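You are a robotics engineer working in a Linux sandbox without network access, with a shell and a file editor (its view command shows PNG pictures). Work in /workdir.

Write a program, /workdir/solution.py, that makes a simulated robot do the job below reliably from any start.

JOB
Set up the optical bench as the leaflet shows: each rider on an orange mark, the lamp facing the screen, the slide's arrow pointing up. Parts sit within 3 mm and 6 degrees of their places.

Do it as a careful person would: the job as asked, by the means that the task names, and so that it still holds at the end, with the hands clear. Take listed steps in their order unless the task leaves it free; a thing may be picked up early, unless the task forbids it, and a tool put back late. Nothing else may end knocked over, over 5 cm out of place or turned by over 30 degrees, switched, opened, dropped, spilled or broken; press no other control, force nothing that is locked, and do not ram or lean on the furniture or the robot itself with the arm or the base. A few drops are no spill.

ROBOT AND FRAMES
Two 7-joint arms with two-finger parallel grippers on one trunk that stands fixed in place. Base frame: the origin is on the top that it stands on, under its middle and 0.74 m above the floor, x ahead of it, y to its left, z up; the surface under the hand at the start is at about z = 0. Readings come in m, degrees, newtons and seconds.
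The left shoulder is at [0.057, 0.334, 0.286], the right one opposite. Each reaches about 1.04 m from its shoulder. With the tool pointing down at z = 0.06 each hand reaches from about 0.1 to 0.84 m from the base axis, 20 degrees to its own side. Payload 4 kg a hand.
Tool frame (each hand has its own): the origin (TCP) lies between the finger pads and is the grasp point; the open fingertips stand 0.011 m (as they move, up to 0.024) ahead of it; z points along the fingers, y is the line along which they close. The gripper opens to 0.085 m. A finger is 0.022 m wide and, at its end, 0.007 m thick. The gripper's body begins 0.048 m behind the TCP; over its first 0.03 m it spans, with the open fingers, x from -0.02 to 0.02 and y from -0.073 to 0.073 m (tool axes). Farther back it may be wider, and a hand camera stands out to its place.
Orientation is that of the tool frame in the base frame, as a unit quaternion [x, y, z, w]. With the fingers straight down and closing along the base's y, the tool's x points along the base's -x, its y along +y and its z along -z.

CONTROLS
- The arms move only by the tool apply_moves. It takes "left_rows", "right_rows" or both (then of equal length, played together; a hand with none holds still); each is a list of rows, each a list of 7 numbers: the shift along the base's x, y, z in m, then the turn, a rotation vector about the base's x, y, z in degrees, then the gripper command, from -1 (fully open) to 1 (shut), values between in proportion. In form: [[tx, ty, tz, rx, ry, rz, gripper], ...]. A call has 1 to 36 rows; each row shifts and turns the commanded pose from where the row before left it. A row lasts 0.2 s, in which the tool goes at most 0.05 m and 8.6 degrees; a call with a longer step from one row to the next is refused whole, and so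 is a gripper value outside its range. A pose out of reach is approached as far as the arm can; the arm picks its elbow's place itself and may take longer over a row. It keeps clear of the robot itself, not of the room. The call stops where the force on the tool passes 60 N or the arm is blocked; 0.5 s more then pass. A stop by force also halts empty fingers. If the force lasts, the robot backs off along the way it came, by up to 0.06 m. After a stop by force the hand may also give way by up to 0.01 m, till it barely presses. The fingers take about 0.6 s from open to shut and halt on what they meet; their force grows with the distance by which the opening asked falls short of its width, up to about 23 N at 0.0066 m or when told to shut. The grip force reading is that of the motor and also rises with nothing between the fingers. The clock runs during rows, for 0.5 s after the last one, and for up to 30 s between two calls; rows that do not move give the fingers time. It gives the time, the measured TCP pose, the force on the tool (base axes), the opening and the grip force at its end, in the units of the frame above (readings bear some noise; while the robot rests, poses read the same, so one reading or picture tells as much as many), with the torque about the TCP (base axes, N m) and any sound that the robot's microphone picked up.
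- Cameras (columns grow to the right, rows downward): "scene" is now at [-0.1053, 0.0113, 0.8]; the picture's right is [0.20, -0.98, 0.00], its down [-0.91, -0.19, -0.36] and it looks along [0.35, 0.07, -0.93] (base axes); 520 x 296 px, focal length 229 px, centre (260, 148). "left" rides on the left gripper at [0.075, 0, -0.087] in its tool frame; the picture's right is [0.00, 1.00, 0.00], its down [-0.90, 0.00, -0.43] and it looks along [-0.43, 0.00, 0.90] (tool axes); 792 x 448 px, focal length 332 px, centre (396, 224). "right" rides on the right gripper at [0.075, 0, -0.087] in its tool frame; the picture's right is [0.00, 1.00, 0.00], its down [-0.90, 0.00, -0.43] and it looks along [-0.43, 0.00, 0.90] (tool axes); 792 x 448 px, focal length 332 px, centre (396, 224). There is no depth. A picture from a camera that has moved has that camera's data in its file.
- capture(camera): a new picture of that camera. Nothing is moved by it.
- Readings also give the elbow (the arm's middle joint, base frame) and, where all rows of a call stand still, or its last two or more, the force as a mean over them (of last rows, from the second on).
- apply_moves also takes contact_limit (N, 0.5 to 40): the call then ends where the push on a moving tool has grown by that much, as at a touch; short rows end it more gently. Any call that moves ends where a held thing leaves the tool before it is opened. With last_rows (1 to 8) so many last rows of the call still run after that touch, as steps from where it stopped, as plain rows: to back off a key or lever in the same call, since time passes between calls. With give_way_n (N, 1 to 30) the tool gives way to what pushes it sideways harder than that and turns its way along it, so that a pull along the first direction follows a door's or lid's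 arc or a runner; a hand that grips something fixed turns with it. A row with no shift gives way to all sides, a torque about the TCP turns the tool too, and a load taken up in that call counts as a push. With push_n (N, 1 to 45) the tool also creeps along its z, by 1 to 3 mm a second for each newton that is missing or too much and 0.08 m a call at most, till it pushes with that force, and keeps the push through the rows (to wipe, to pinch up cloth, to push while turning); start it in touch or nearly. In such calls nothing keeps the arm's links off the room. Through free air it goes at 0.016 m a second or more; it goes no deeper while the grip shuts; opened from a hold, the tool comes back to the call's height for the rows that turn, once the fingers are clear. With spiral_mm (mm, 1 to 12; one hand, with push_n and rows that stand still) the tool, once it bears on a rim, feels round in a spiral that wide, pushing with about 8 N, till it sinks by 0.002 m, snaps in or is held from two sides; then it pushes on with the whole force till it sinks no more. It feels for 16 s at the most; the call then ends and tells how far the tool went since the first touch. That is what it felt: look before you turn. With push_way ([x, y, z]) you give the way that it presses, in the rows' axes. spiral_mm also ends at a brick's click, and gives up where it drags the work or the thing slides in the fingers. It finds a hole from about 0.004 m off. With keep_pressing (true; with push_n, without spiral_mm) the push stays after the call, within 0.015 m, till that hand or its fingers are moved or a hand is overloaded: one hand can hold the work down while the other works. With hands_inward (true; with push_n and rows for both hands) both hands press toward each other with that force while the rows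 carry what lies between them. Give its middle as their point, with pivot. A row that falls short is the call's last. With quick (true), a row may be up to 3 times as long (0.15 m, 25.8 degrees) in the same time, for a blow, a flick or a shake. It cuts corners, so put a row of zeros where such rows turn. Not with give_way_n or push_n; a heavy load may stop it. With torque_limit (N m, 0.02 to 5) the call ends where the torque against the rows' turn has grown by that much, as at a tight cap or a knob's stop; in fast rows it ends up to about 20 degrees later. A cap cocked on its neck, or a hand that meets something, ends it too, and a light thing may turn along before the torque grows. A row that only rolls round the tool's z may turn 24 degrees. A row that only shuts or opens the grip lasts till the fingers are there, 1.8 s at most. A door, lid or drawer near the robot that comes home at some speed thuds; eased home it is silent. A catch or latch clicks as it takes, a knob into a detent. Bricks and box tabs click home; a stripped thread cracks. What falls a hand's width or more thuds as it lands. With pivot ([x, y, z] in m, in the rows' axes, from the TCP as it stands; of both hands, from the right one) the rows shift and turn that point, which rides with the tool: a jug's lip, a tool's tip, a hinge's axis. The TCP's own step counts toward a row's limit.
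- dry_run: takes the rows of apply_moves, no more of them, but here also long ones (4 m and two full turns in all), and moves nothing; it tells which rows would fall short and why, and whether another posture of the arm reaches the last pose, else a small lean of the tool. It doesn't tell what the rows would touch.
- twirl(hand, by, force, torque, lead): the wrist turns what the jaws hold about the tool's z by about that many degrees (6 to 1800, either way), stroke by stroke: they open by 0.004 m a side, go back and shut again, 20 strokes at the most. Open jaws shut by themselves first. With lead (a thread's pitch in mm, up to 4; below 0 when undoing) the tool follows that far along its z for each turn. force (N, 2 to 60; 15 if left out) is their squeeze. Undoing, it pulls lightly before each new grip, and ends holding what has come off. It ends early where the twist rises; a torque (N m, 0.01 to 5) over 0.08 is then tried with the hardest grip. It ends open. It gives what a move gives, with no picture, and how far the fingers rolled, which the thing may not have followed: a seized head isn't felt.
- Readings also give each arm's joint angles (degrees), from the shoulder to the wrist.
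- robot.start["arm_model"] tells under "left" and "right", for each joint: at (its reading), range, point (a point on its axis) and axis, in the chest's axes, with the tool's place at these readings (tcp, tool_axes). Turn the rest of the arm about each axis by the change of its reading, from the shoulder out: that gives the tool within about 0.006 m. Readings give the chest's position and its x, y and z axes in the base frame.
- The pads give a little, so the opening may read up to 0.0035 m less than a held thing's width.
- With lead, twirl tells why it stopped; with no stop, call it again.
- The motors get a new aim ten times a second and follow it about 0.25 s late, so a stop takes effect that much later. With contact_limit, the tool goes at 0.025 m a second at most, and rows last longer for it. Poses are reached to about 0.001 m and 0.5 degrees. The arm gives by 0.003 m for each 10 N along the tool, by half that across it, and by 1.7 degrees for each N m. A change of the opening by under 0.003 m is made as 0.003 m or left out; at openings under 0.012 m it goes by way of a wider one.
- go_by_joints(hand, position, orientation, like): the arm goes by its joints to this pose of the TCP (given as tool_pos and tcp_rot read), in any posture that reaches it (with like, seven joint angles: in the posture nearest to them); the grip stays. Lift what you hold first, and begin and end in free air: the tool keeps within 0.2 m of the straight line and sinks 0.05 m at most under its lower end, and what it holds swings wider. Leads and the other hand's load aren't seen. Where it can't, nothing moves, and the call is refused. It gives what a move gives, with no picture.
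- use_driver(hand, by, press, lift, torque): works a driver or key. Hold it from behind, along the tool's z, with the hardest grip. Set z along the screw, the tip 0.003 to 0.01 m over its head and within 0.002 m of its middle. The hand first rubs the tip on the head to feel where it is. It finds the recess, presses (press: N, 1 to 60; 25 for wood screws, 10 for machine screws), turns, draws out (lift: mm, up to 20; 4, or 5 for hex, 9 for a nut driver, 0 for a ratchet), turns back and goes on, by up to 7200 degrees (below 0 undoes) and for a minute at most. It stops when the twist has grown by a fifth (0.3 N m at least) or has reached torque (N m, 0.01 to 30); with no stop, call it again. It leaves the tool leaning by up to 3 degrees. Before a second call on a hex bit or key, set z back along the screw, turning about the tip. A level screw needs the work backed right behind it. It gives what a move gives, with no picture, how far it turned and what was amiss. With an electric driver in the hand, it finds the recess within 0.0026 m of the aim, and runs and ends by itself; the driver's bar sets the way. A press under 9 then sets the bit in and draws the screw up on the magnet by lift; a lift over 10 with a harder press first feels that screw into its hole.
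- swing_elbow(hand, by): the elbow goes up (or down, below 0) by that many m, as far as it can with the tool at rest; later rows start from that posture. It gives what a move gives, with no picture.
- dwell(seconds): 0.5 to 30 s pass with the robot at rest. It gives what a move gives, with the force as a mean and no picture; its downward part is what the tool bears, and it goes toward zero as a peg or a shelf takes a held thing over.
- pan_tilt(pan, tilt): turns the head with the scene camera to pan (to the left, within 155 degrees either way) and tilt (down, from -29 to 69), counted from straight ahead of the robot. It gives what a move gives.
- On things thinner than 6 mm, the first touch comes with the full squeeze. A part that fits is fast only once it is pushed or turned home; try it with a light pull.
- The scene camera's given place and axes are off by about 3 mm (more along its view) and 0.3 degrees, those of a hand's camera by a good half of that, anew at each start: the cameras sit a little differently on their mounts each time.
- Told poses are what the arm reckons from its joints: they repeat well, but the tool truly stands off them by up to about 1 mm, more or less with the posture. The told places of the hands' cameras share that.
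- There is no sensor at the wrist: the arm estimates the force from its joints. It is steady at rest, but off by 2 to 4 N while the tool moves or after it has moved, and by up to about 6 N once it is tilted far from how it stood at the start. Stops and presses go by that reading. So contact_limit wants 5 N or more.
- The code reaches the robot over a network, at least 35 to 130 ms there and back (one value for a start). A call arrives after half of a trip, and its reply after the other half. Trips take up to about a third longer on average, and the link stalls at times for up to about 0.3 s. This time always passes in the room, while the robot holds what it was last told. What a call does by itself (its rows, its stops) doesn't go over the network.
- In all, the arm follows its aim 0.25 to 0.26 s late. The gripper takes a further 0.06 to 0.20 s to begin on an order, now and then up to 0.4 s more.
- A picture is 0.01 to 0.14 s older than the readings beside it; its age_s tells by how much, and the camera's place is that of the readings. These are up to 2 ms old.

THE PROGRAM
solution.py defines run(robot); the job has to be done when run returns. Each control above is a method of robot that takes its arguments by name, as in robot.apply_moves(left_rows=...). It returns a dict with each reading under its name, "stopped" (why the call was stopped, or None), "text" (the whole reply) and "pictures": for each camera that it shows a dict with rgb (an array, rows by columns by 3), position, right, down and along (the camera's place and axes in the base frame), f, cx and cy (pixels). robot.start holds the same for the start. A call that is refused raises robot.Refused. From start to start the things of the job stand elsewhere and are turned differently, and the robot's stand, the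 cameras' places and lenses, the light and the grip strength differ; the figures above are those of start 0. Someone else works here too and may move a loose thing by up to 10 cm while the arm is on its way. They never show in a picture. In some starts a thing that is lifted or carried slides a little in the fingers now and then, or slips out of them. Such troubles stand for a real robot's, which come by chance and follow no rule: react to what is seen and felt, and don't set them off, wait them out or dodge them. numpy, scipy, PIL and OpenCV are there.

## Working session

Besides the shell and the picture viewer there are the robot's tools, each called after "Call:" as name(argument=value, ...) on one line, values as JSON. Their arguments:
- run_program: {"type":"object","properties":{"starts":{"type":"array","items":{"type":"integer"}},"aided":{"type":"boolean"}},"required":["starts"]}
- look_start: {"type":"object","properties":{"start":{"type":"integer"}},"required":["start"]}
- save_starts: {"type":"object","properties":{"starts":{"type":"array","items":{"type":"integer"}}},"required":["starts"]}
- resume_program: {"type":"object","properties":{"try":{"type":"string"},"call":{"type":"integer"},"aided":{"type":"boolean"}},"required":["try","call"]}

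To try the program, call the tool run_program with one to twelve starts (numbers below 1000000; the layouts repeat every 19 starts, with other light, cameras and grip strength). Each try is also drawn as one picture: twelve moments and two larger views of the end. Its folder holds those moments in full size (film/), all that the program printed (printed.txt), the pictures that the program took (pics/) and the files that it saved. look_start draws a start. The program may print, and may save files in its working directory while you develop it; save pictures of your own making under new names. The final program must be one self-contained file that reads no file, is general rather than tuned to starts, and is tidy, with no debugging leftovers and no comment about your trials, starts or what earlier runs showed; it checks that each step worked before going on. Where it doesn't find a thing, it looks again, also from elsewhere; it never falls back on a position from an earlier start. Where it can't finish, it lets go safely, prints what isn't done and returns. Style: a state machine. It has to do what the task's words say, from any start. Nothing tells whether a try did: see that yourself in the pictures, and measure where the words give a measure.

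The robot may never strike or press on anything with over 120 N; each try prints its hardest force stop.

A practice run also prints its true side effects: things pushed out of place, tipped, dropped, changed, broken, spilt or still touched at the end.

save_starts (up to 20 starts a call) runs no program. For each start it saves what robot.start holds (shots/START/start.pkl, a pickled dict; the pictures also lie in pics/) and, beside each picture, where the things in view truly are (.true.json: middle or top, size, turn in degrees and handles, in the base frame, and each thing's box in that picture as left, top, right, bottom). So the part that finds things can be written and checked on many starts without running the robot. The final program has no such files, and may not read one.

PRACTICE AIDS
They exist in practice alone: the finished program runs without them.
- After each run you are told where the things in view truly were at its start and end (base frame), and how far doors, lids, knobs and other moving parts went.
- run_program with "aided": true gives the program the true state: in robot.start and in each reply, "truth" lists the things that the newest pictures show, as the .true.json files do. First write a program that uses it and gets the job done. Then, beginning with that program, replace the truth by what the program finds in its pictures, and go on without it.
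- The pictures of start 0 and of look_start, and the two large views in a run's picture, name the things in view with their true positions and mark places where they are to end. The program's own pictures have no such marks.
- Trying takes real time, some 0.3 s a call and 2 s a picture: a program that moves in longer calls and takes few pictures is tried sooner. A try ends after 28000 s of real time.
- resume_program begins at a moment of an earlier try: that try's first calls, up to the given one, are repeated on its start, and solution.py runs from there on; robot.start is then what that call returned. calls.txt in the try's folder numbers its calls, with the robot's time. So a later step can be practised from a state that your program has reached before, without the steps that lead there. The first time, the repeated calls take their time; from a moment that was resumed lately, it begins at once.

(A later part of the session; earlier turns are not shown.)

View /workdir/pics/scenes0.png

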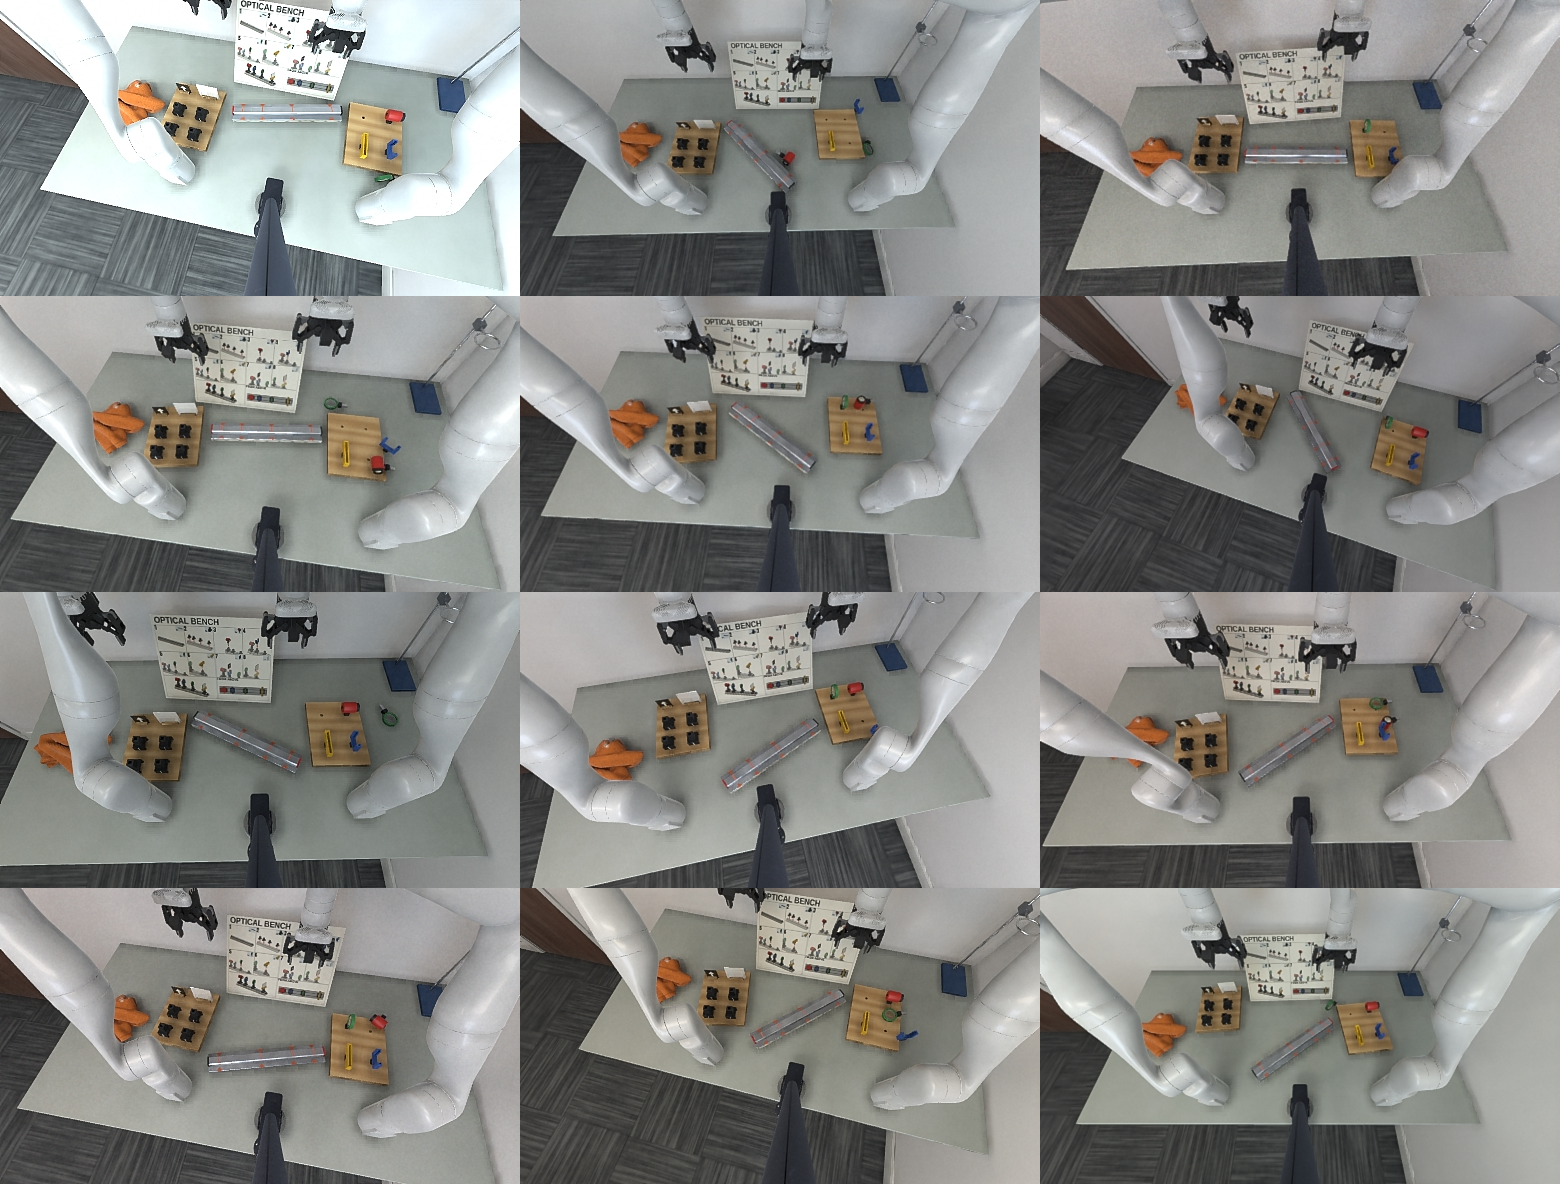

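View /workdir/pics/scenes1.png

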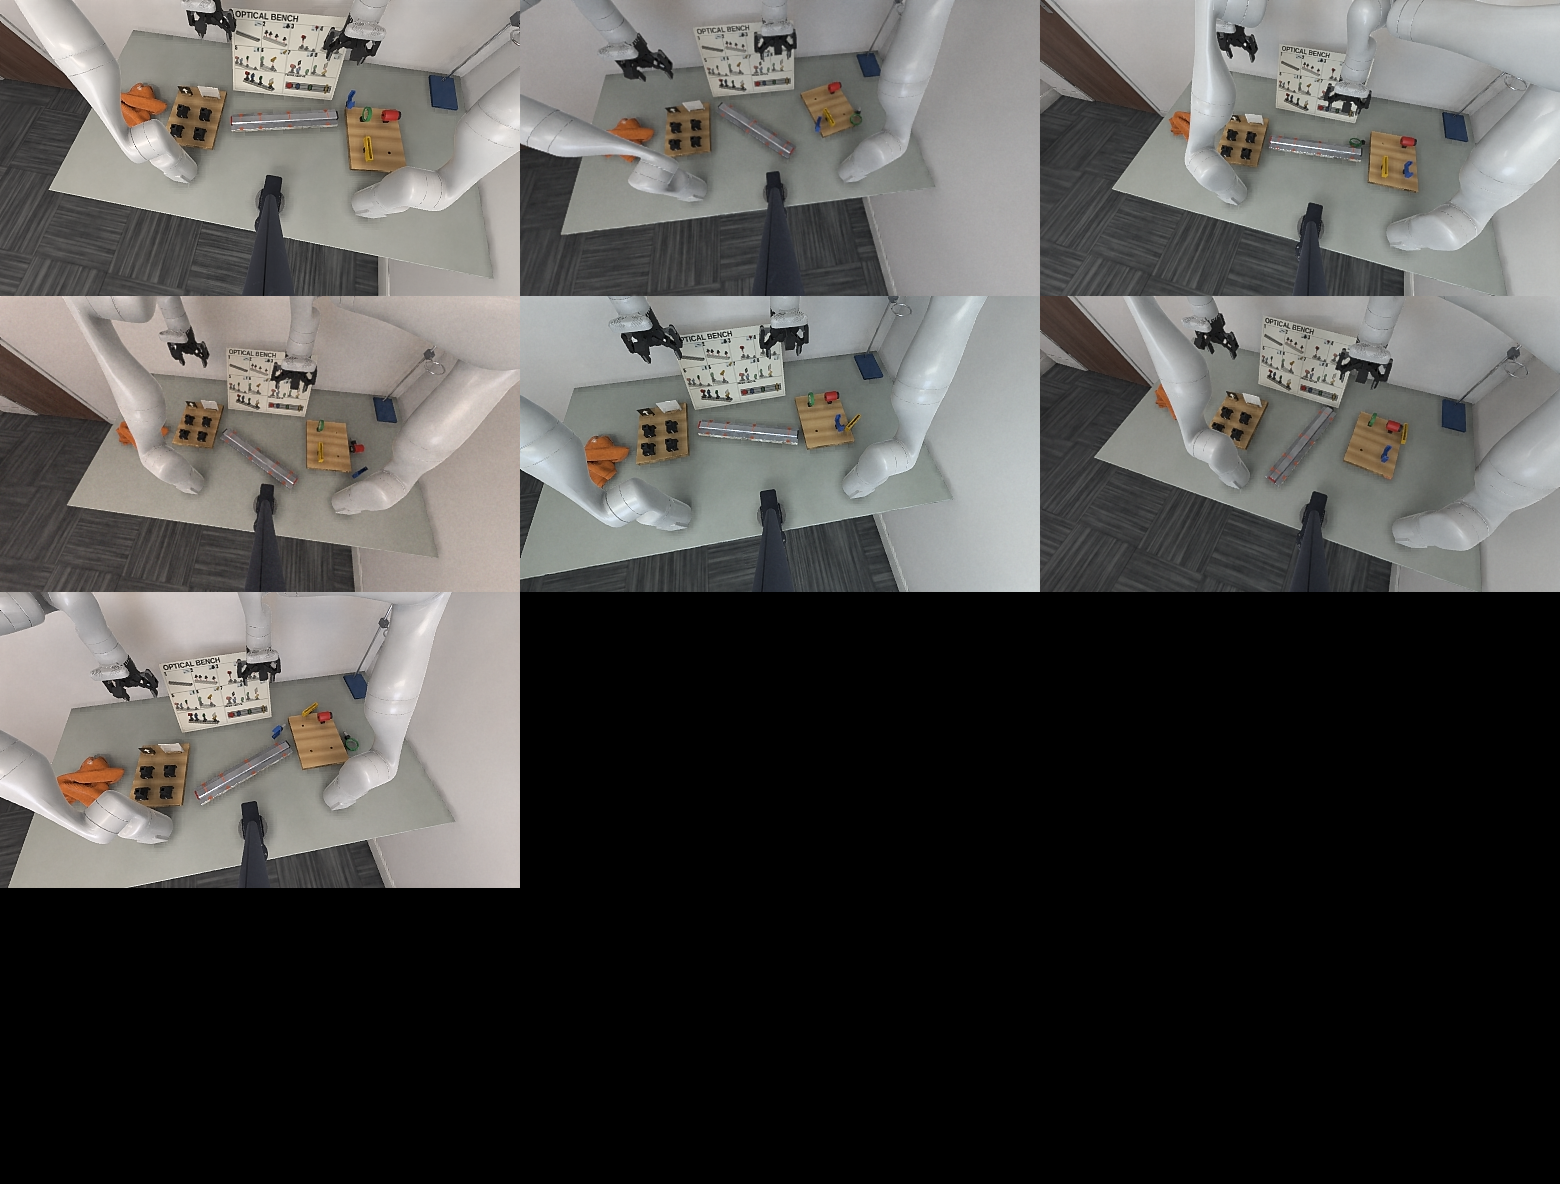

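```bash
cd /workdir && cat > lib0.py <<'E'
import numpy as np, json, pickle
from scipy.spatial.transform import Rotation as Rot
from PIL import Image
CAM_P=np.array([0.075,0,-0.087])
a=np.radians(25.5)
CAM_R=np.array([[0,1,0],[-np.cos(a),0,-np.sin(a)],[-np.sin(a),0,np.cos(a)]]).T
DOWN=np.diag([-1.,1,-1])
def Rz(d): return Rot.from_euler('z',d,degrees=True).as_matrix()
def Ry(d): return Rot.from_euler('y',d,degrees=True).as_matrix()
def Rx(d): return Rot.from_euler('x',d,degrees=True).as_matrix()
class X:
    def __init__(s,robot):
        s.r=robot; s.last=robot.start; s.g={'left':-1,'right':-1}; s.n=0
    def pose(s,h):
        return np.array(s.last[h+'_tool_pos']),Rot.from_quat(s.last[h+'_tcp_rot']).as_matrix()
    def go(s,h,p,R=None,g=None,step=0.045,**kw):
        p0,R0=s.pose(h)
        if R is None: R=R0
        if g is not None: s.g[h]=g
        d=np.array(p)-p0; w=np.degrees(Rot.from_matrix(R@R0.T).as_rotvec())
        n=int(max(1,np.ceil(np.linalg.norm(d)/step),np.ceil(np.linalg.norm(w)/8)))
        rows=[[*map(float,d/n),*map(float,w/n),s.g[h]]]*n
        while rows:
            s.last=s.r.apply_moves(**{h+'_rows':rows[:36]},**kw); rows=rows[36:]
            if s.last['stopped']: print('STOP',s.last['stopped']); break
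        p1,R1=s.pose(h)
        print(h,'go',np.round(p,4),'err mm',np.round((p1-p)*1e3,1),'deg',np.round(np.degrees(Rot.from_matrix(R1@R.T).as_rotvec()),1),'F',s.last[h+'_force'],'w',s.last[h+'_width'],'pics',list(s.last.get('pictures',{})))
        return s.last
    def grip(s,h,g,n=3):
        s.g[h]=g
        s.last=s.r.apply_moves(**{h+'_rows':[[0,0,0,0,0,0,g]]*n})
        print(h,'grip',g,s.last[h+'_width'],s.last[h+'_gripper_force'],s.last[h+'_force'])
    def snap(s,h,name):
        r=s.r.capture(camera=h); pic=r['pictures'][h]
        Image.fromarray(pic['rgb']).save(name+'.png')
        pickle.dump(dict(pic=pic,truth=r.get('truth'),read={k:v for k,v in r.items() if k not in('pictures','truth')}),open(name+'.pkl','wb'))
        return r
    def look(s,h,target,dist,yaw,pitch,name):
        """camera looks at target; pitch = the camera's lean from straight down"""
        R=Rz(yaw)@Ry(-(pitch-25.5))@DOWN
        al=(R@CAM_R)[:,2]
        p=np.array(target)-al*dist-R@CAM_P
        s.go(h,p,R)
        return s.snap(h,name)
E
cat > solution.py <<'E'
import sys; sys.path.insert(0,'/workdir')
from lib0 import *
def run(robot):
    x=X(robot)
    print(robot.start.keys())
    x.go('left',[0.4,0.45,0.3])
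    x.go('right',[0.35,-0.05,0.3])
    print(x.last['text'])
    x.look('right',[0.567,0.032,0.133],0.30,0,50,'leaf0')
    x.look('right',[0.54,0.13,0.08],0.19,0,50,'leaf1')
    x.look('right',[0.54,-0.07,0.08],0.19,0,50,'leaf2')
    x.look('right',[0.58,-0.07,0.15],0.19,0,50,'leaf3')
    x.look('right',[0.58,0.13,0.15],0.19,0,50,'leaf4')
    x.look('right',[0.365,0.0,0.04],0.27,0,10,'rail0')
    x.look('right',[0.35,0.15,0.03],0.17,0,20,'rail1')
    x.look('right',[0.39,-0.15,0.03],0.17,0,20,'rail2')
    x.look('right',[0.33,-0.33,0.03],0.28,0,20,'opt0')
    x.look('right',[0.397,-0.38,0.05],0.2,0,35,'lamp0')
    x.look('right',[0.27,-0.33,0.05],0.2,0,20,'frame0')
    x.look('right',[0.175,-0.38,0.02],0.22,0,0,'lens0')
    x.look('left',[0.28,0.36,0.04],0.28,0,20,'rb0')
    x.look('left',[0.24,0.36,0.05],0.18,0,20,'rb1')
    x.look('left',[0.37,0.38,0.05],0.19,0,45,'rb2')
    print(x.last['text'])
E
```

```text
(no output)
```

Call:
run_program(starts=[0], aided=true)

```text
start 0: the program ran to its end; ended at 33 s after 32 calls; force stops 0; side effects: none; picture: runs/003_start0/film.png
truly, at the start (base frame, m): optical rail middle [0.365, 0.002, 0.021], turned -79.0 degrees; rider middle [0.198, 0.41, 0.047], turned -92.0 degrees; rider middle [0.195, 0.32, 0.047], turned -92.0 degrees; rider middle [0.283, 0.407, 0.047], turned -92.0 degrees; rider middle [0.28, 0.317, 0.047], turned -92.0 degrees; ray lamp middle [0.397, -0.382, 0.049], turned -92.0 degrees; slide frame middle [0.267, -0.377, 0.043], turned -92.0 degrees; mounted lens middle [0.175, -0.382, 0.021], turned -161.0 degrees; screen clip middle [0.27, -0.287, 0.032], turned -92.0 degrees; arrow slide middle [0.374, 0.417, 0.047], turned -92.0 degrees; white screen middle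 [0.37, 0.314, 0.057], turned -92.0 degrees; optics leaflet middle [0.567, 0.032, 0.133], turned -91.0 degrees; rider board middle [0.282, 0.362, 0.017], turned -92.0 degrees; optics board middle [0.329, -0.333, 0.011], turned -92.0 degrees
truly, at the end (base frame, m): optical rail middle [0.365, 0.002, 0.021], turned -79.0 degrees; rider middle [0.198, 0.41, 0.047], turned -92.0 degrees; rider middle [0.195, 0.32, 0.047], turned -92.0 degrees; rider middle [0.283, 0.407, 0.047], turned -92.0 degrees; rider middle [0.28, 0.317, 0.047], turned -92.0 degrees; ray lamp middle [0.397, -0.382, 0.049], turned -92.0 degrees; slide frame middle [0.267, -0.377, 0.043], turned -92.0 degrees; mounted lens middle [0.175, -0.382, 0.021], turned -161.0 degrees; screen clip middle [0.27, -0.287, 0.032], turned -92.0 degrees; arrow slide middle [0.374, 0.417, 0.047], turned -92.0 degrees; white screen middle [0.37, 0.314, 0.057], turned -92.0 degrees; rider board middle [0.282, 0.362, 0.017], turned -92.0 degrees; optics board middle [0.329, -0.333, 0.011], turned -92.0 degrees; orange t-shirt middle [0.288, 0.607, 0.026], its own corners (two of the hem, then the upper outer ends) [[0.233, 0.584, 0.006], [0.258, 0.631, 0.002], [0.297, 0.573, 0.001], [0.286, 0.753, 0.007]], the middle of its top edge [0.327, 0.645, 0.002], 20% lying open; optics leaflet middle [0.567, 0.032, 0.133], turned -91.0 degrees
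-0.2] deg [-0.2  0.  -0.2] F [2.2, -0.4, -0.7] w 0.0852 pics []
right go [ 0.4988 -0.07    0.1541] err mm [-0.9  1.5  0.3] deg [-0.1 -0.1 -0.1] F [1.4, -0.9, -1.5] w 0.0852 pics []
right go [ 0.5388 -0.07    0.2241] err mm [-0.7 -1.4  0. ] deg [0.3 0.  0.3] F [1.6, -0.2, 0.2] w 0.0852 pics []
right go [0.5388 0.13   0.2241] err mm [ 1.1 -0.5  0.4] deg [-0.2  0.  -0.2] F [1.0, -0.2, -1.3] w 0.0852 pics []
right go [0.3671 0.     0.202 ] err mm [-0.5  0.3 -1.2] deg [ 0.2 -0.2 -0.1] F [1.3, 0.7, -0.1] w 0.0852 pics []
right go [0.3582 0.15   0.096 ] err mm [ 0.3 -0.5  1.2] deg [ 0.1  0.2 -0. ] F [1.7, 0.4, -0.4] w 0.0852 pics []
right go [ 0.3982 -0.15    0.096 ] err mm [-0.5  0.9 -1.2] deg [-0.4  0.2  0.3] F [1.5, -0.8, 0.4] w 0.0852 pics []
right go [ 0.3006 -0.33    0.1993] err mm [-1.   0.2  0.3] deg [ 0.3 -0.5 -0.2] F [-0.3, -1.0, -1.2] w 0.0852 pics []
right go [ 0.3706 -0.38    0.1404] err mm [ 1.2  0.2 -0.2] deg [-0.3  0.4  0.3] F [1.8, -0.4, -1.5] w 0.0852 pics []
right go [ 0.2679 -0.33    0.1442] err mm [-0.1 -0.2  0.1] deg [-0.2 -0.3  0. ] F [1.7, -0.6, 1.6] w 0.0852 pics []
right go [ 0.2052 -0.38    0.1292] err mm [-0.3  0.1 -0.8] deg [ 0.5  0.2 -0.5] F [0.9, -0.5, 0.0] w 0.0852 pics []
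left go [0.2506 0.36   0.2093] err mm [-0.5  0.3  0.3] deg [ 0.1 -0.2  0.2] F [0.4, 0.7, 1.1] w 0.0852 pics []
left go [0.2448 0.36   0.1254] err mm [ 0.3 -0.7  0.3] deg [-0.   0.6 -0.3] F [-0.9, 0.2, 1.5] w 0.0852 pics []
left go [0.3354 0.38   0.1274] err mm [-17.3  -3.8   0.1] deg [-0.3  5.1 -0.1] F [-0.9, -0.8, 0.4] w 0.0852 pics []
clock: 33.4
left_tool_pos: [0.3181, 0.3762, 0.1275]
left_tcp_rot: [0.0, 0.992, -0.003, 0.125]
left_force: [-0.9, -0.8, 0.4]
left_moment: [0.1, -0.25, 0.03]
left_width: 0.0852
left_gripper_force: 0.0
left_joint angles: [-79.0, 30.4, -86.3, 144.9, 64.5, 34.3, 121.8]
left_elbow: [0.088, 0.536, 0.6518]
left hand out of reach, approached as far as the arm can: row 4 (row 4: joint 4 at its end (1 is at the shoulder); short by 0.018 m and 5.0 degrees)
right_tool_pos: [0.205, -0.3797, 0.1285]
right_tcp_rot: [0.002, 0.975, 0.003, -0.222]
right_force: [0.9, -0.7, 0.4]
right_moment: [0.29, 0.09, -0.12]
right_width: 0.0852
right_gripper_force: 0.1
right_joint angles: [-47.9, 27.1, -48.5, 131.8, 22.0, 58.6, 161.5]
right_elbow: [0.1799, -0.4741, 0.6629]
left joints allow a turn about the tool's z of: [70.0, -350.0]
chest position: [-0.0001, 0.0, 0.286]
chest axes: [[1.0, 0.0, 0.0], [0.0, 1.0, 0.0], [0.0, 0.0, 1.0]]
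head pan, tilt: [11.7, 68.8]
```

```bash
cd /workdir; ls runs/003_start0 runs/003_start0/*/ | head -120; head -c 2500 runs/003_start0/printed.txt; cat runs/003_start0/calls.txt | head
```

```text
runs/003_start0:
calls.txt
film
film.png
frame0.pkl
frame0.png
lamp0.pkl
lamp0.png
leaf0.pkl
leaf0.png
leaf1.pkl
leaf1.png
leaf2.pkl
leaf2.png
leaf3.pkl
leaf3.png
leaf4.pkl
leaf4.png
lens0.pkl
lens0.png
opt0.pkl
opt0.png
pics
printed.txt
rail0.pkl
rail0.png
rail1.pkl
rail1.png
rail2.pkl
rail2.png
rb0.pkl
rb0.png
rb1.pkl
rb1.png
rb2.pkl
rb2.png
solution.py

runs/003_start0/film/:
00_0s.png
01_5s.png
02_5s.png
03_11s.png
04_16s.png
05_16s.png
06_22s.png
07_22s.png
08_27s.png
09_33s.png
10_33s.png
11_33s.png

runs/003_start0/pics/:
000_left.json
000_left.png
000_right.json
000_right.png
000_scene.json
000_scene.png
005_right.json
005_right.png
007_right.json
007_right.png
009_right.json
009_right.png
012_right.json
012_right.png
014_right.json
014_right.png
017_right.json
017_right.png
019_right.json
019_right.png
022_right.json
022_right.png
024_right.json
024_right.png
026_right.json
026_right.png
029_right.json
029_right.png
031_right.json
031_right.png
033_left.json
033_left.png
035_left.json
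035_left.png
038_left.json
038_left.png
dict_keys(['stopped', 'text', 'clock', 'left_tool_pos', 'left_tcp_rot', 'left_force', 'left_moment', 'left_width', 'left_gripper_force', 'left_joint angles', 'left_elbow', 'right_tool_pos', 'right_tcp_rot', 'right_force', 'right_moment', 'right_width', 'right_gripper_force', 'right_joint angles', 'right_elbow', 'chest position', 'chest axes', 'head pan, tilt', 'truth', 'pictures', 'arm_model'])
left go [0.4  0.45 0.3 ] err mm [-0.9  0.1 -0.6] deg [-0.1 -0.1  0. ] F [-0.1, 0.4, 0.9] w 0.0852 pics []
right go [ 0.35 -0.05  0.3 ] err mm [-0.2 -0.1  0.2] deg [ 0.  -0.1  0. ] F [1.4, -1.0, 0.6] w 0.0852 pics []
clock: 3.0
left_tool_pos: [0.3996, 0.4498, 0.2994]
left_tcp_rot: [0.0, 1.0, 0.0, 0.0]
left_force: [-0.1, 0.4, 0.9]
left_moment: [0.17, -0.05, -0.1]
left_width: 0.0852
left_gripper_force: 0.1
left_joint angles: [-75.4, 37.3, -94.2, 97.5, 37.3, 86.5, 157.4]
left_elbow: [0.1112, 0.575, 0.624]
right_tool_pos: [0.3498, -0.0501, 0.3002]
right_tcp_rot: [0.0, 1.0, 0.0, 0.001]
right_force: [1.4, -1.0, 0.6]
right_moment: [0.11, 0.18, -0.04]
right_width: 0.0852
right_gripper_force: 0.0
right_joint angles: [18.9, 16.7, -33.2, 91.0, 9.4, 75.0, 126.6]
right_elbow: [0.173, -0.298, 0.6899]
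right joints allow a turn about the tool's z of: [320.0, -100.0]
chest position: [-0.0001, 0.0, 0.286]
chest axes: [[1.0, 0.0, 0.0], [0.0, 1.0, 0.0], [0.0, 0.0, 1.0]]
head pan, tilt: [11.7, 68.8]
right go [0.4415 0.032  0.2778] err mm [ 0.3 -1.2 -0.5] deg [0.1 0.2 0. ] F [3.3, -0.4, -2.3] w 0.0852 pics []
right go [0.4988 0.13   0.1541] err mm [ 0.5  1.2 -0.2] deg [-0.2  0.  -0.2] F [2.2, -0.4, -0.7] w 0.0852 pics []
right go [ 0.4988 -0.07    0.1541] err mm [-0.9  1.5  0.3] deg [-0.1 -0.1 -0.1] F [1.4, -0.9, -1.5] w 0.0852 pics []
right go [ 0.5388 -0.07    0.2241] err mm [-0.7 -1.4  0. ] deg [0.3 0.  0.3] F [1.6, -0.2, 0.2] w 0.0852 pics []
right go [0.5388 0.13   0.2241] err mm [ 1.1 -0.5  0.4] deg [-0.2  0.  -0.2] F [1.0, -0.2, -1.3] w 0.0852 pics []
right go [0.3671 0.     0.202 ] err mm [-0.5  0.3 -1.2] deg [ 0.2 -0.2 -0.1] F [1.3, 0.7, -0.1] w 0.0852 pics []
right go [0.3582 0.15   0.096 ] err mm [ 0.3 -0.5  1.2] deg [ 0.1  0.2 -0. ] F [1.7, 0.4, -0.4] w 0.0852 pics []
right go [ 0.3982 -0.15    0.096 ] err mm [-0.5  0.9 -1.2] deg [-0.4  0.2  0.3] F [1.5, -0.8, 0.4] w 0.0852 pics []
right go [ 0.3006 -0.33    0.1993] err mm [-1.   0.2  0.3] deg [ 0.3 -0.5 -0.2] F [-0.3, -1.0, -1.2] w 0.0852 pics []
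right go [ 0.3706 -0.38    0.1404] err mm [ 1.2  0.2 -0.2] deg [-0.3  0.4  0.3] 1 1.7 s apply_moves
2 3.0 s apply_moves
3 5.1 s apply_moves
4 5.2 s capture
5 6.7 s apply_moves
6 6.8 s capture
7 9.3 s apply_moves
8 9.4 s capture
9 11.3 s apply_moves
10 11.3 s capture
```

```bash
cd /workdir && cat > mont.py <<'E'
import sys
from PIL import Image
out=sys.argv[1]; cols=int(sys.argv[2]); sc=float(sys.argv[3]); rot=int(sys.argv[4]); fs=sys.argv[5:]
ims=[Image.open(f).convert('RGB').rotate(rot) for f in fs]
ims=[i.resize((int(i.width*sc),int(i.height*sc)),Image.LANCZOS) for i in ims]
w=max(i.width for i in ims);h=max(i.height for i in ims)
W=Image.new('RGB',(w*cols,h*((len(ims)+cols-1)//cols)))
for k,i in enumerate(ims): W.paste(i,((k%cols)*w,(k//cols)*h))
W.save(out)
E
d=runs/003_start0; python mont.py pics/a.png 1 2 180 $d/leaf0.png; python mont.py pics/b.png 2 1 180 $d/leaf4.png $d/leaf3.png $d/leaf1.png $d/leaf2.png
```

```text
(no output)
```

View /workdir/pics/a.png

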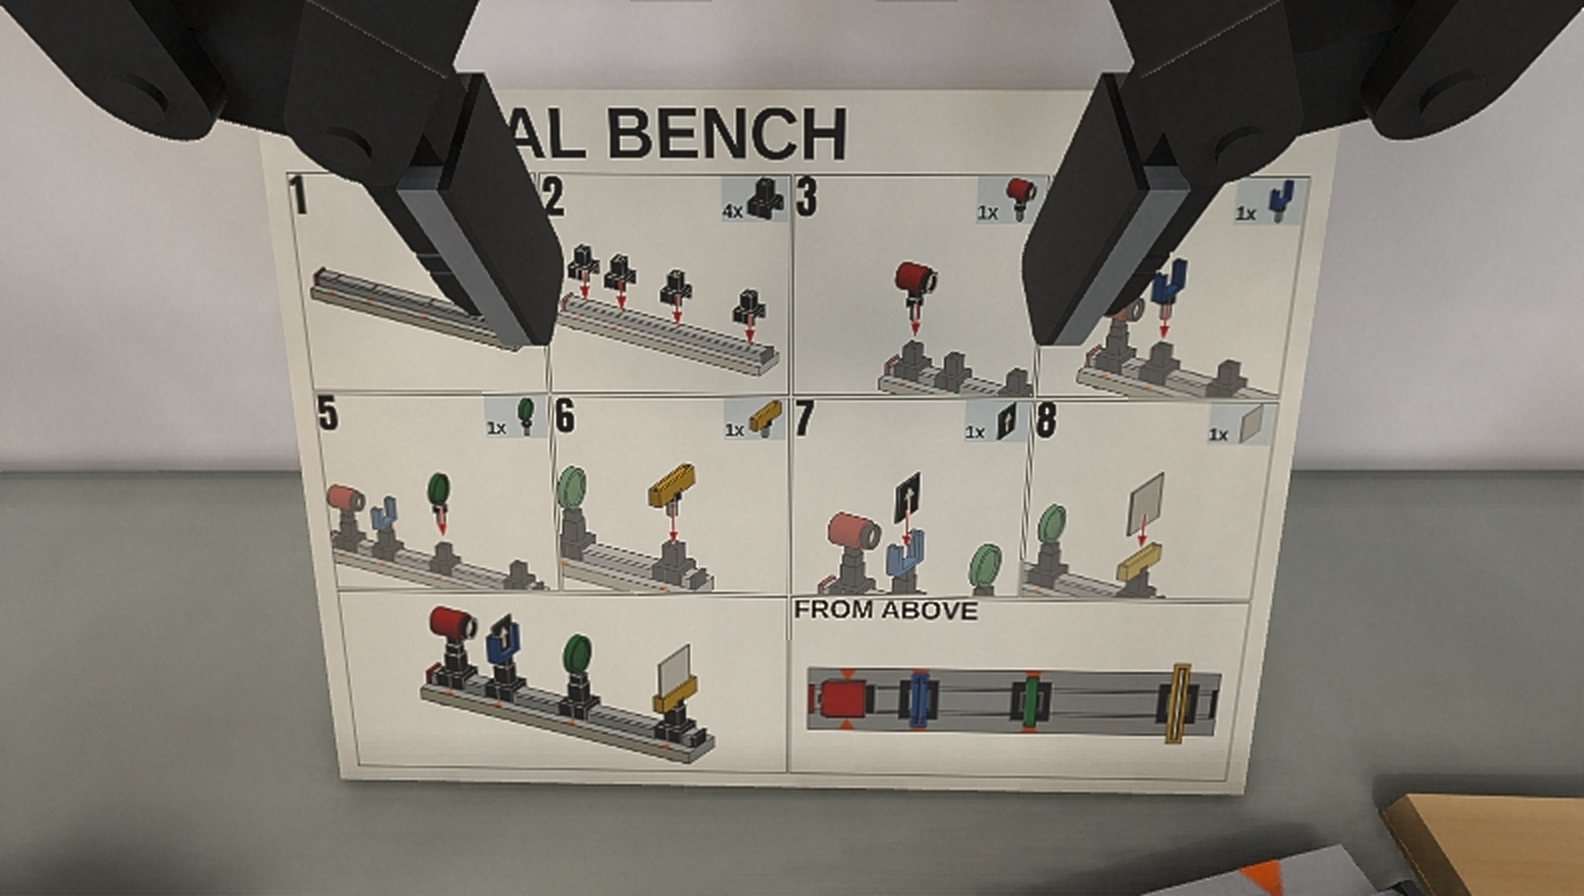

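View /workdir/pics/b.png

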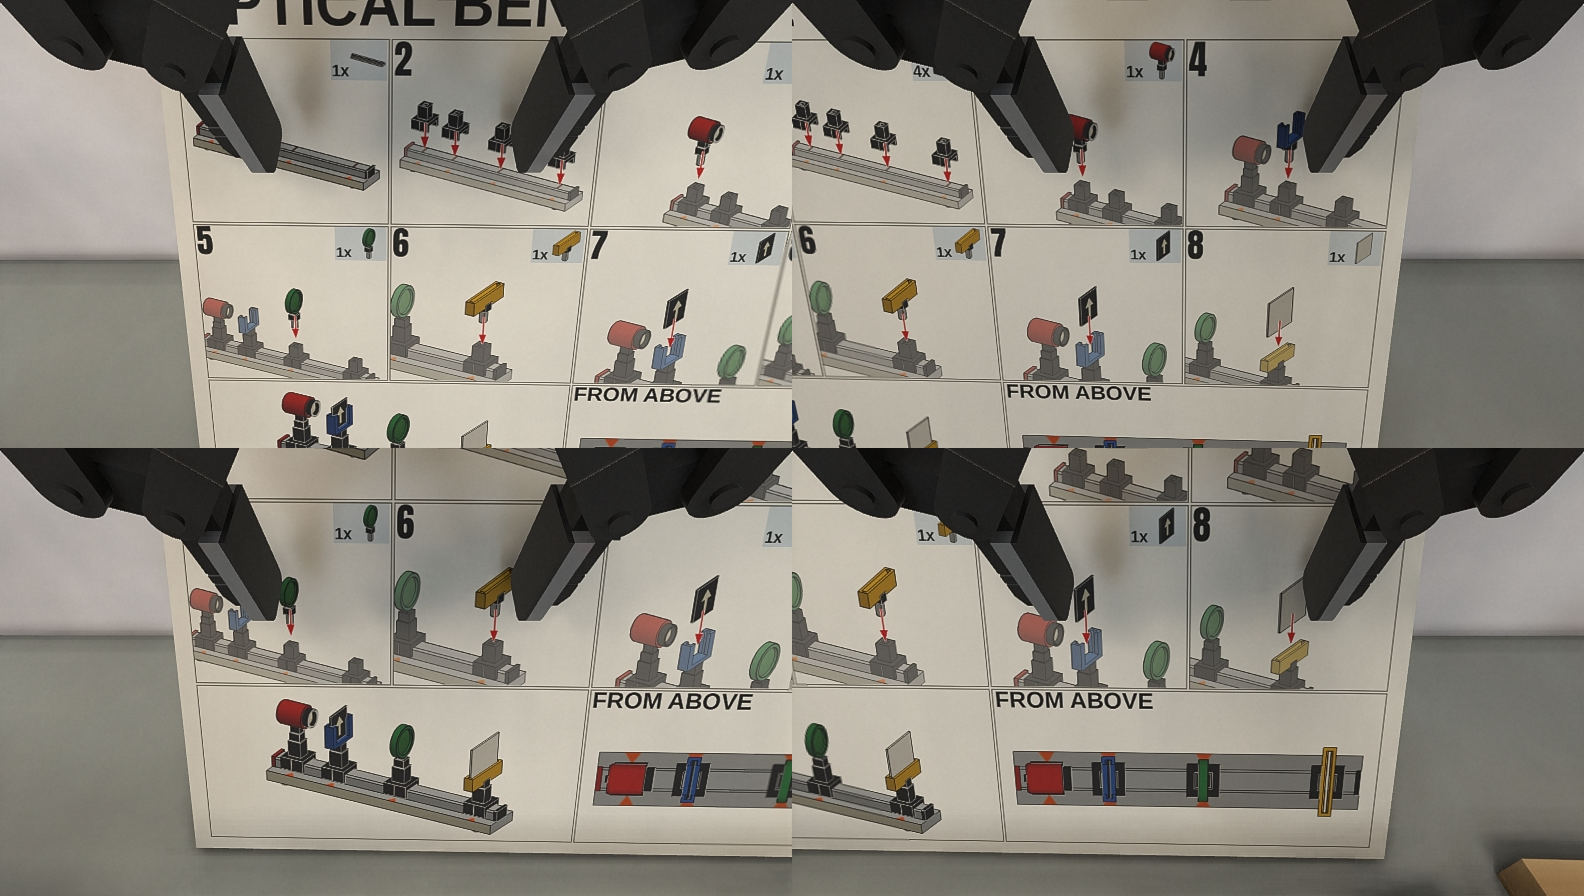

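```bash
cd /workdir && d=runs/003_start0; python mont.py pics/a.png 2 1 180 $d/rail0.png $d/rail1.png $d/rail2.png $d/opt0.png $d/lamp0.png $d/frame0.png; python mont.py pics/b.png 2 1 180 $d/lens0.png $d/rb0.png $d/rb1.png $d/rb2.png
```

```text
(no output)
```

View /workdir/pics/a.png

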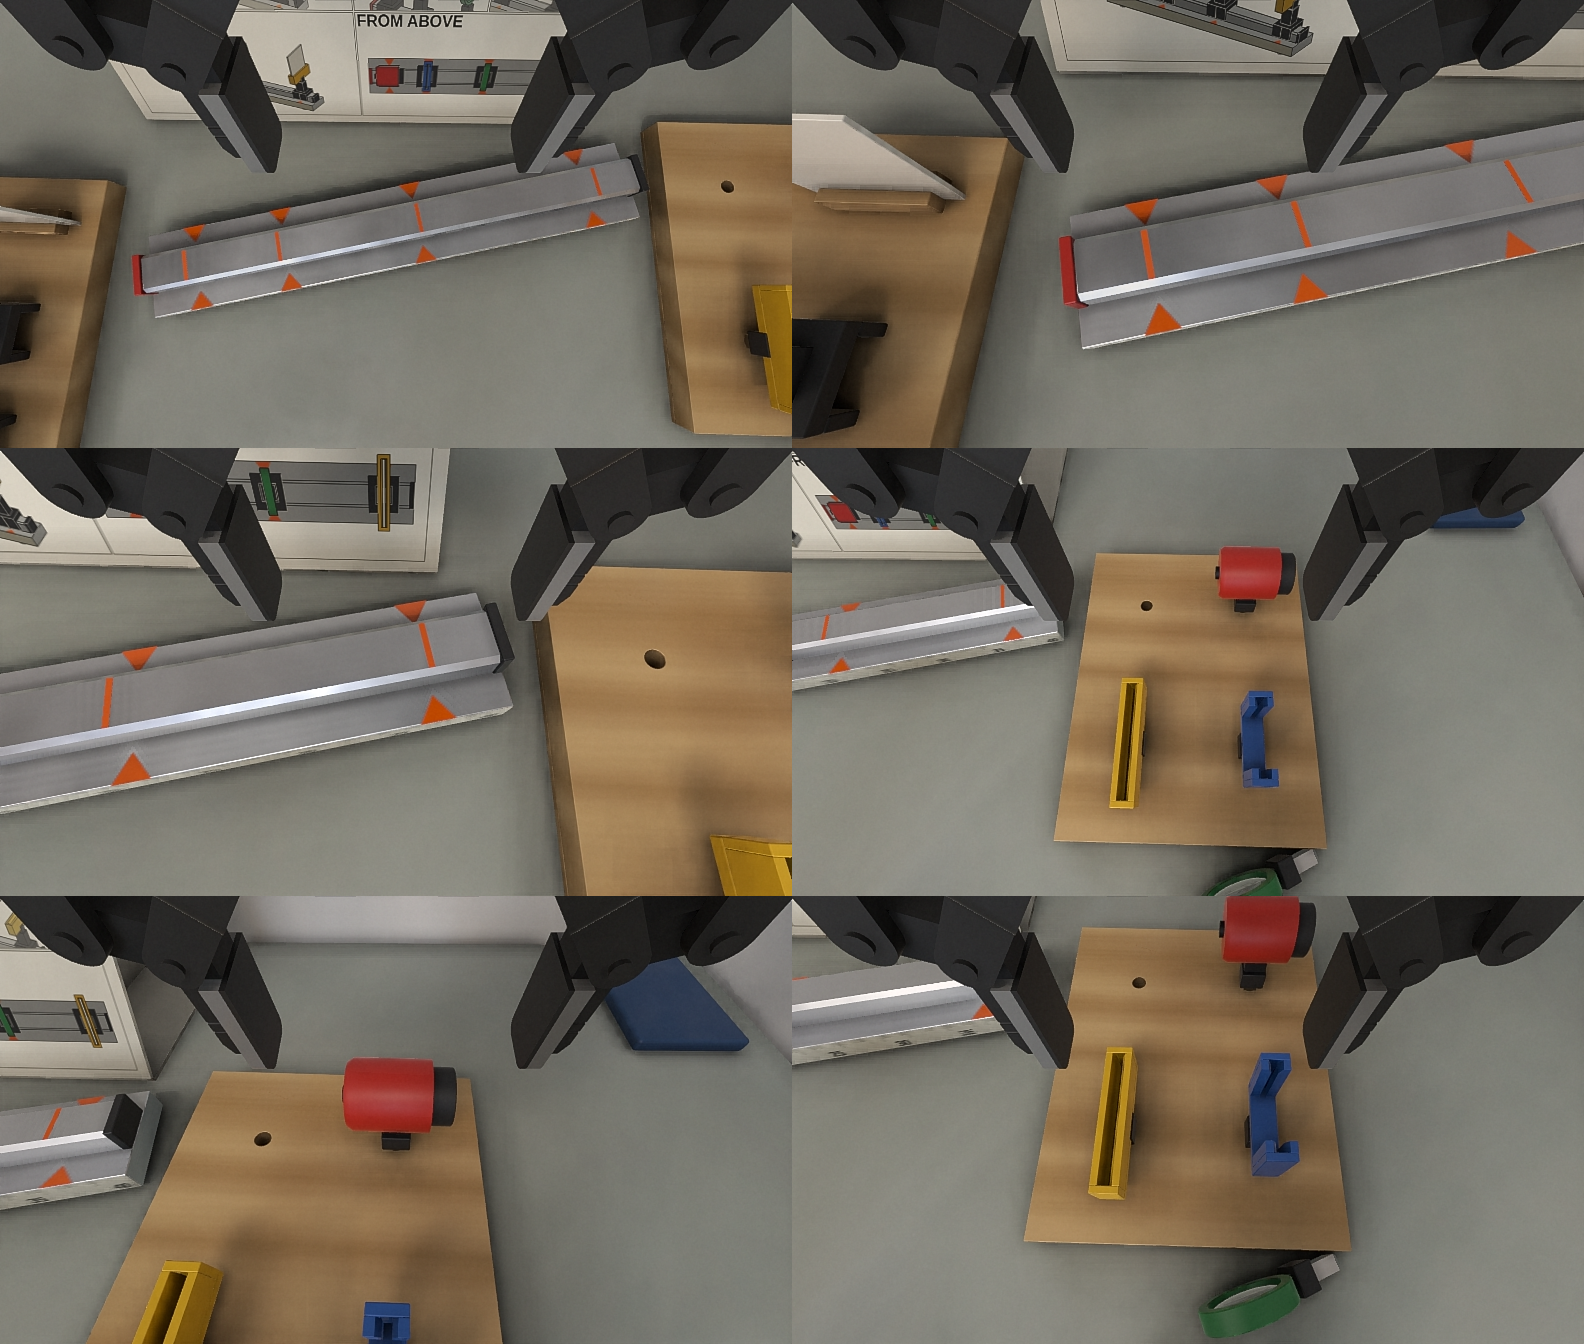

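View /workdir/pics/b.png

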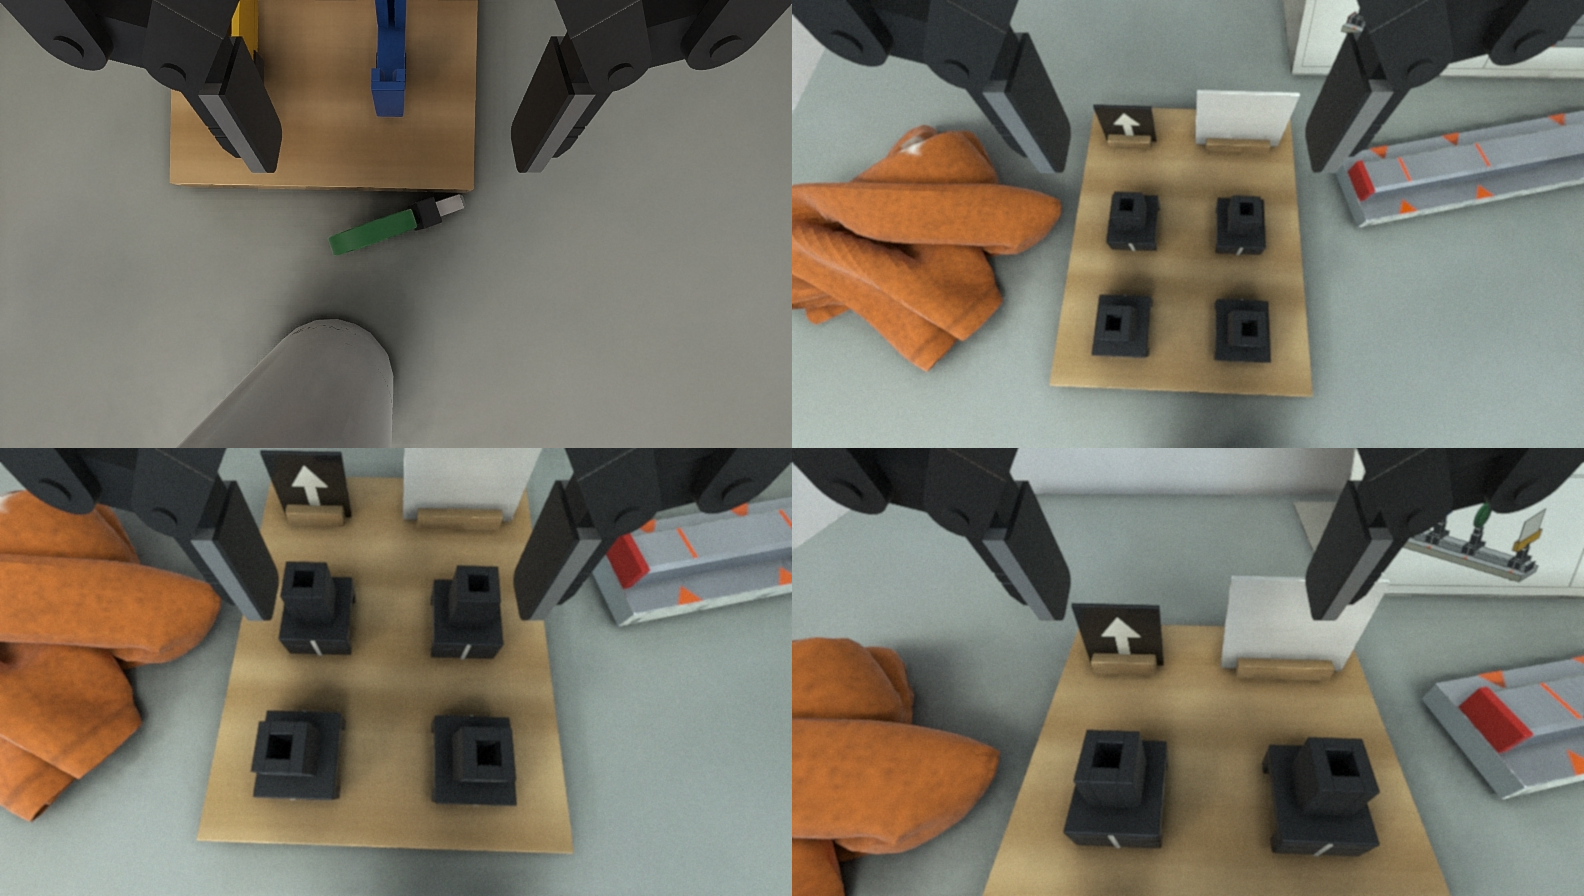

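```bash
cd /workdir && python -c "
from PIL import Image
import pickle,numpy as np,cv2
for s in range(19):
    d=pickle.load(open(f'shots/{s}/start.pkl','rb'))
    o=[]
    for c in ['left','right','scene']:
        p=d['pictures'][c]; g=cv2.cvtColor(p['rgb'],cv2.COLOR_RGB2GRAY).astype(np.float32)
        lap=cv2.Laplacian(g,cv2.CV_32F)
        b=cv2.GaussianBlur(g,(0,0),1.5)
        gm=lambda g:np.hypot(cv2.Sobel(g,cv2.CV_32F,1,0),cv2.Sobel(g,cv2.CV_32F,0,1))
        o.append('%s f%.0f %s n%.1f sh%.2f m%.0f'%(c[0],p['f'],p['rgb'].shape[:2],np.median(abs(lap))/3,np.percentile(gm(g),99.7)/np.percentile(gm(b),99.7),g.mean()))
    print(s,' | '.join(o))
ims=[Image.fromarray(pickle.load(open(f'shots/{s}/start.pkl','rb'))['pictures'][c]['rgb']).rotate(180).resize((396,224),Image.LANCZOS) for s in range(10) for c in ['left','right']]
W=Image.new('RGB',(396*4,224*5))
for i,im in enumerate(ims): W.paste(im,((i%4)*396,(i//4)*224))
W.save('pics/a.png')
"
```

```text
0 l f332 (448, 792) n1.7 sh1.62 m138 | r f332 (448, 792) n1.0 sh2.33 m125 | s f229 (296, 520) n1.3 sh2.56 m187
1 l f332 (448, 792) n1.0 sh1.70 m117 | r f332 (448, 792) n0.7 sh1.89 m130 | s f194 (296, 520) n1.0 sh2.21 m130
2 l f332 (448, 792) n1.7 sh2.51 m119 | r f332 (448, 792) n0.7 sh2.10 m130 | s f206 (296, 520) n2.0 sh2.34 m138
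3 l f332 (448, 792) n0.7 sh2.06 m132 | r f332 (448, 792) n1.3 sh2.31 m126 | s f238 (296, 520) n1.3 sh2.35 m145
4 l f332 (448, 792) n1.7 sh1.83 m114 | r f332 (448, 792) n0.7 sh2.02 m123 | s f217 (296, 520) n1.3 sh2.21 m131
5 l f332 (448, 792) n1.0 sh1.69 m118 | r f332 (448, 792) n1.3 sh2.19 m113 | s f193 (296, 520) n1.0 sh2.27 m104
6 l f332 (448, 792) n1.0 sh2.35 m129 | r f332 (448, 792) n1.0 sh2.50 m122 | s f243 (296, 520) n1.3 sh2.61 m122
7 l f332 (448, 792) n0.7 sh2.09 m129 | r f332 (448, 792) n1.3 sh1.82 m117 | s f222 (296, 520) n1.0 sh2.40 m145
8 l f332 (448, 792) n1.0 sh2.52 m112 | r f332 (448, 792) n1.0 sh2.06 m128 | s f224 (296, 520) n1.0 sh2.29 m136
9 l f332 (448, 792) n0.7 sh2.20 m131 | r f332 (448, 792) n0.7 sh1.91 m109 | s f234 (296, 520) n1.7 sh2.48 m136
10 l f332 (448, 792) n1.7 sh2.01 m111 | r f332 (448, 792) n1.0 sh2.53 m106 | s f213 (296, 520) n1.3 sh2.48 m118
11 l f332 (448, 792) n1.7 sh1.87 m132 | r f332 (448, 792) n1.0 sh2.53 m126 | s f193 (296, 520) n1.0 sh2.23 m137
12 l f332 (448, 792) n0.7 sh1.87 m121 | r f332 (448, 792) n0.7 sh1.84 m121 | s f221 (296, 520) n1.3 sh2.65 m131
13 l f332 (448, 792) n1.7 sh1.97 m106 | r f332 (448, 792) n1.7 sh2.16 m109 | s f185 (296, 520) n1.3 sh2.23 m121
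14 l f332 (448, 792) n0.7 sh2.02 m133 | r f332 (448, 792) n0.7 sh1.75 m99 | s f194 (296, 520) n1.3 sh2.51 m129
15 l f332 (448, 792) n1.0 sh1.71 m121 | r f332 (448, 792) n1.0 sh2.05 m121 | s f179 (296, 520) n1.7 sh2.44 m130
16 l f332 (448, 792) n1.7 sh2.50 m113 | r f332 (448, 792) n1.0 sh2.16 m110 | s f213 (296, 520) n1.3 sh2.62 m140
17 l f332 (448, 792) n0.7 sh1.91 m104 | r f332 (448, 792) n0.7 sh2.06 m80 | s f206 (296, 520) n1.3 sh2.51 m112
18 l f332 (448, 792) n1.3 sh2.39 m110 | r f332 (448, 792) n1.7 sh1.91 m105 | s f206 (296, 520) n1.0 sh2.71 m154
```

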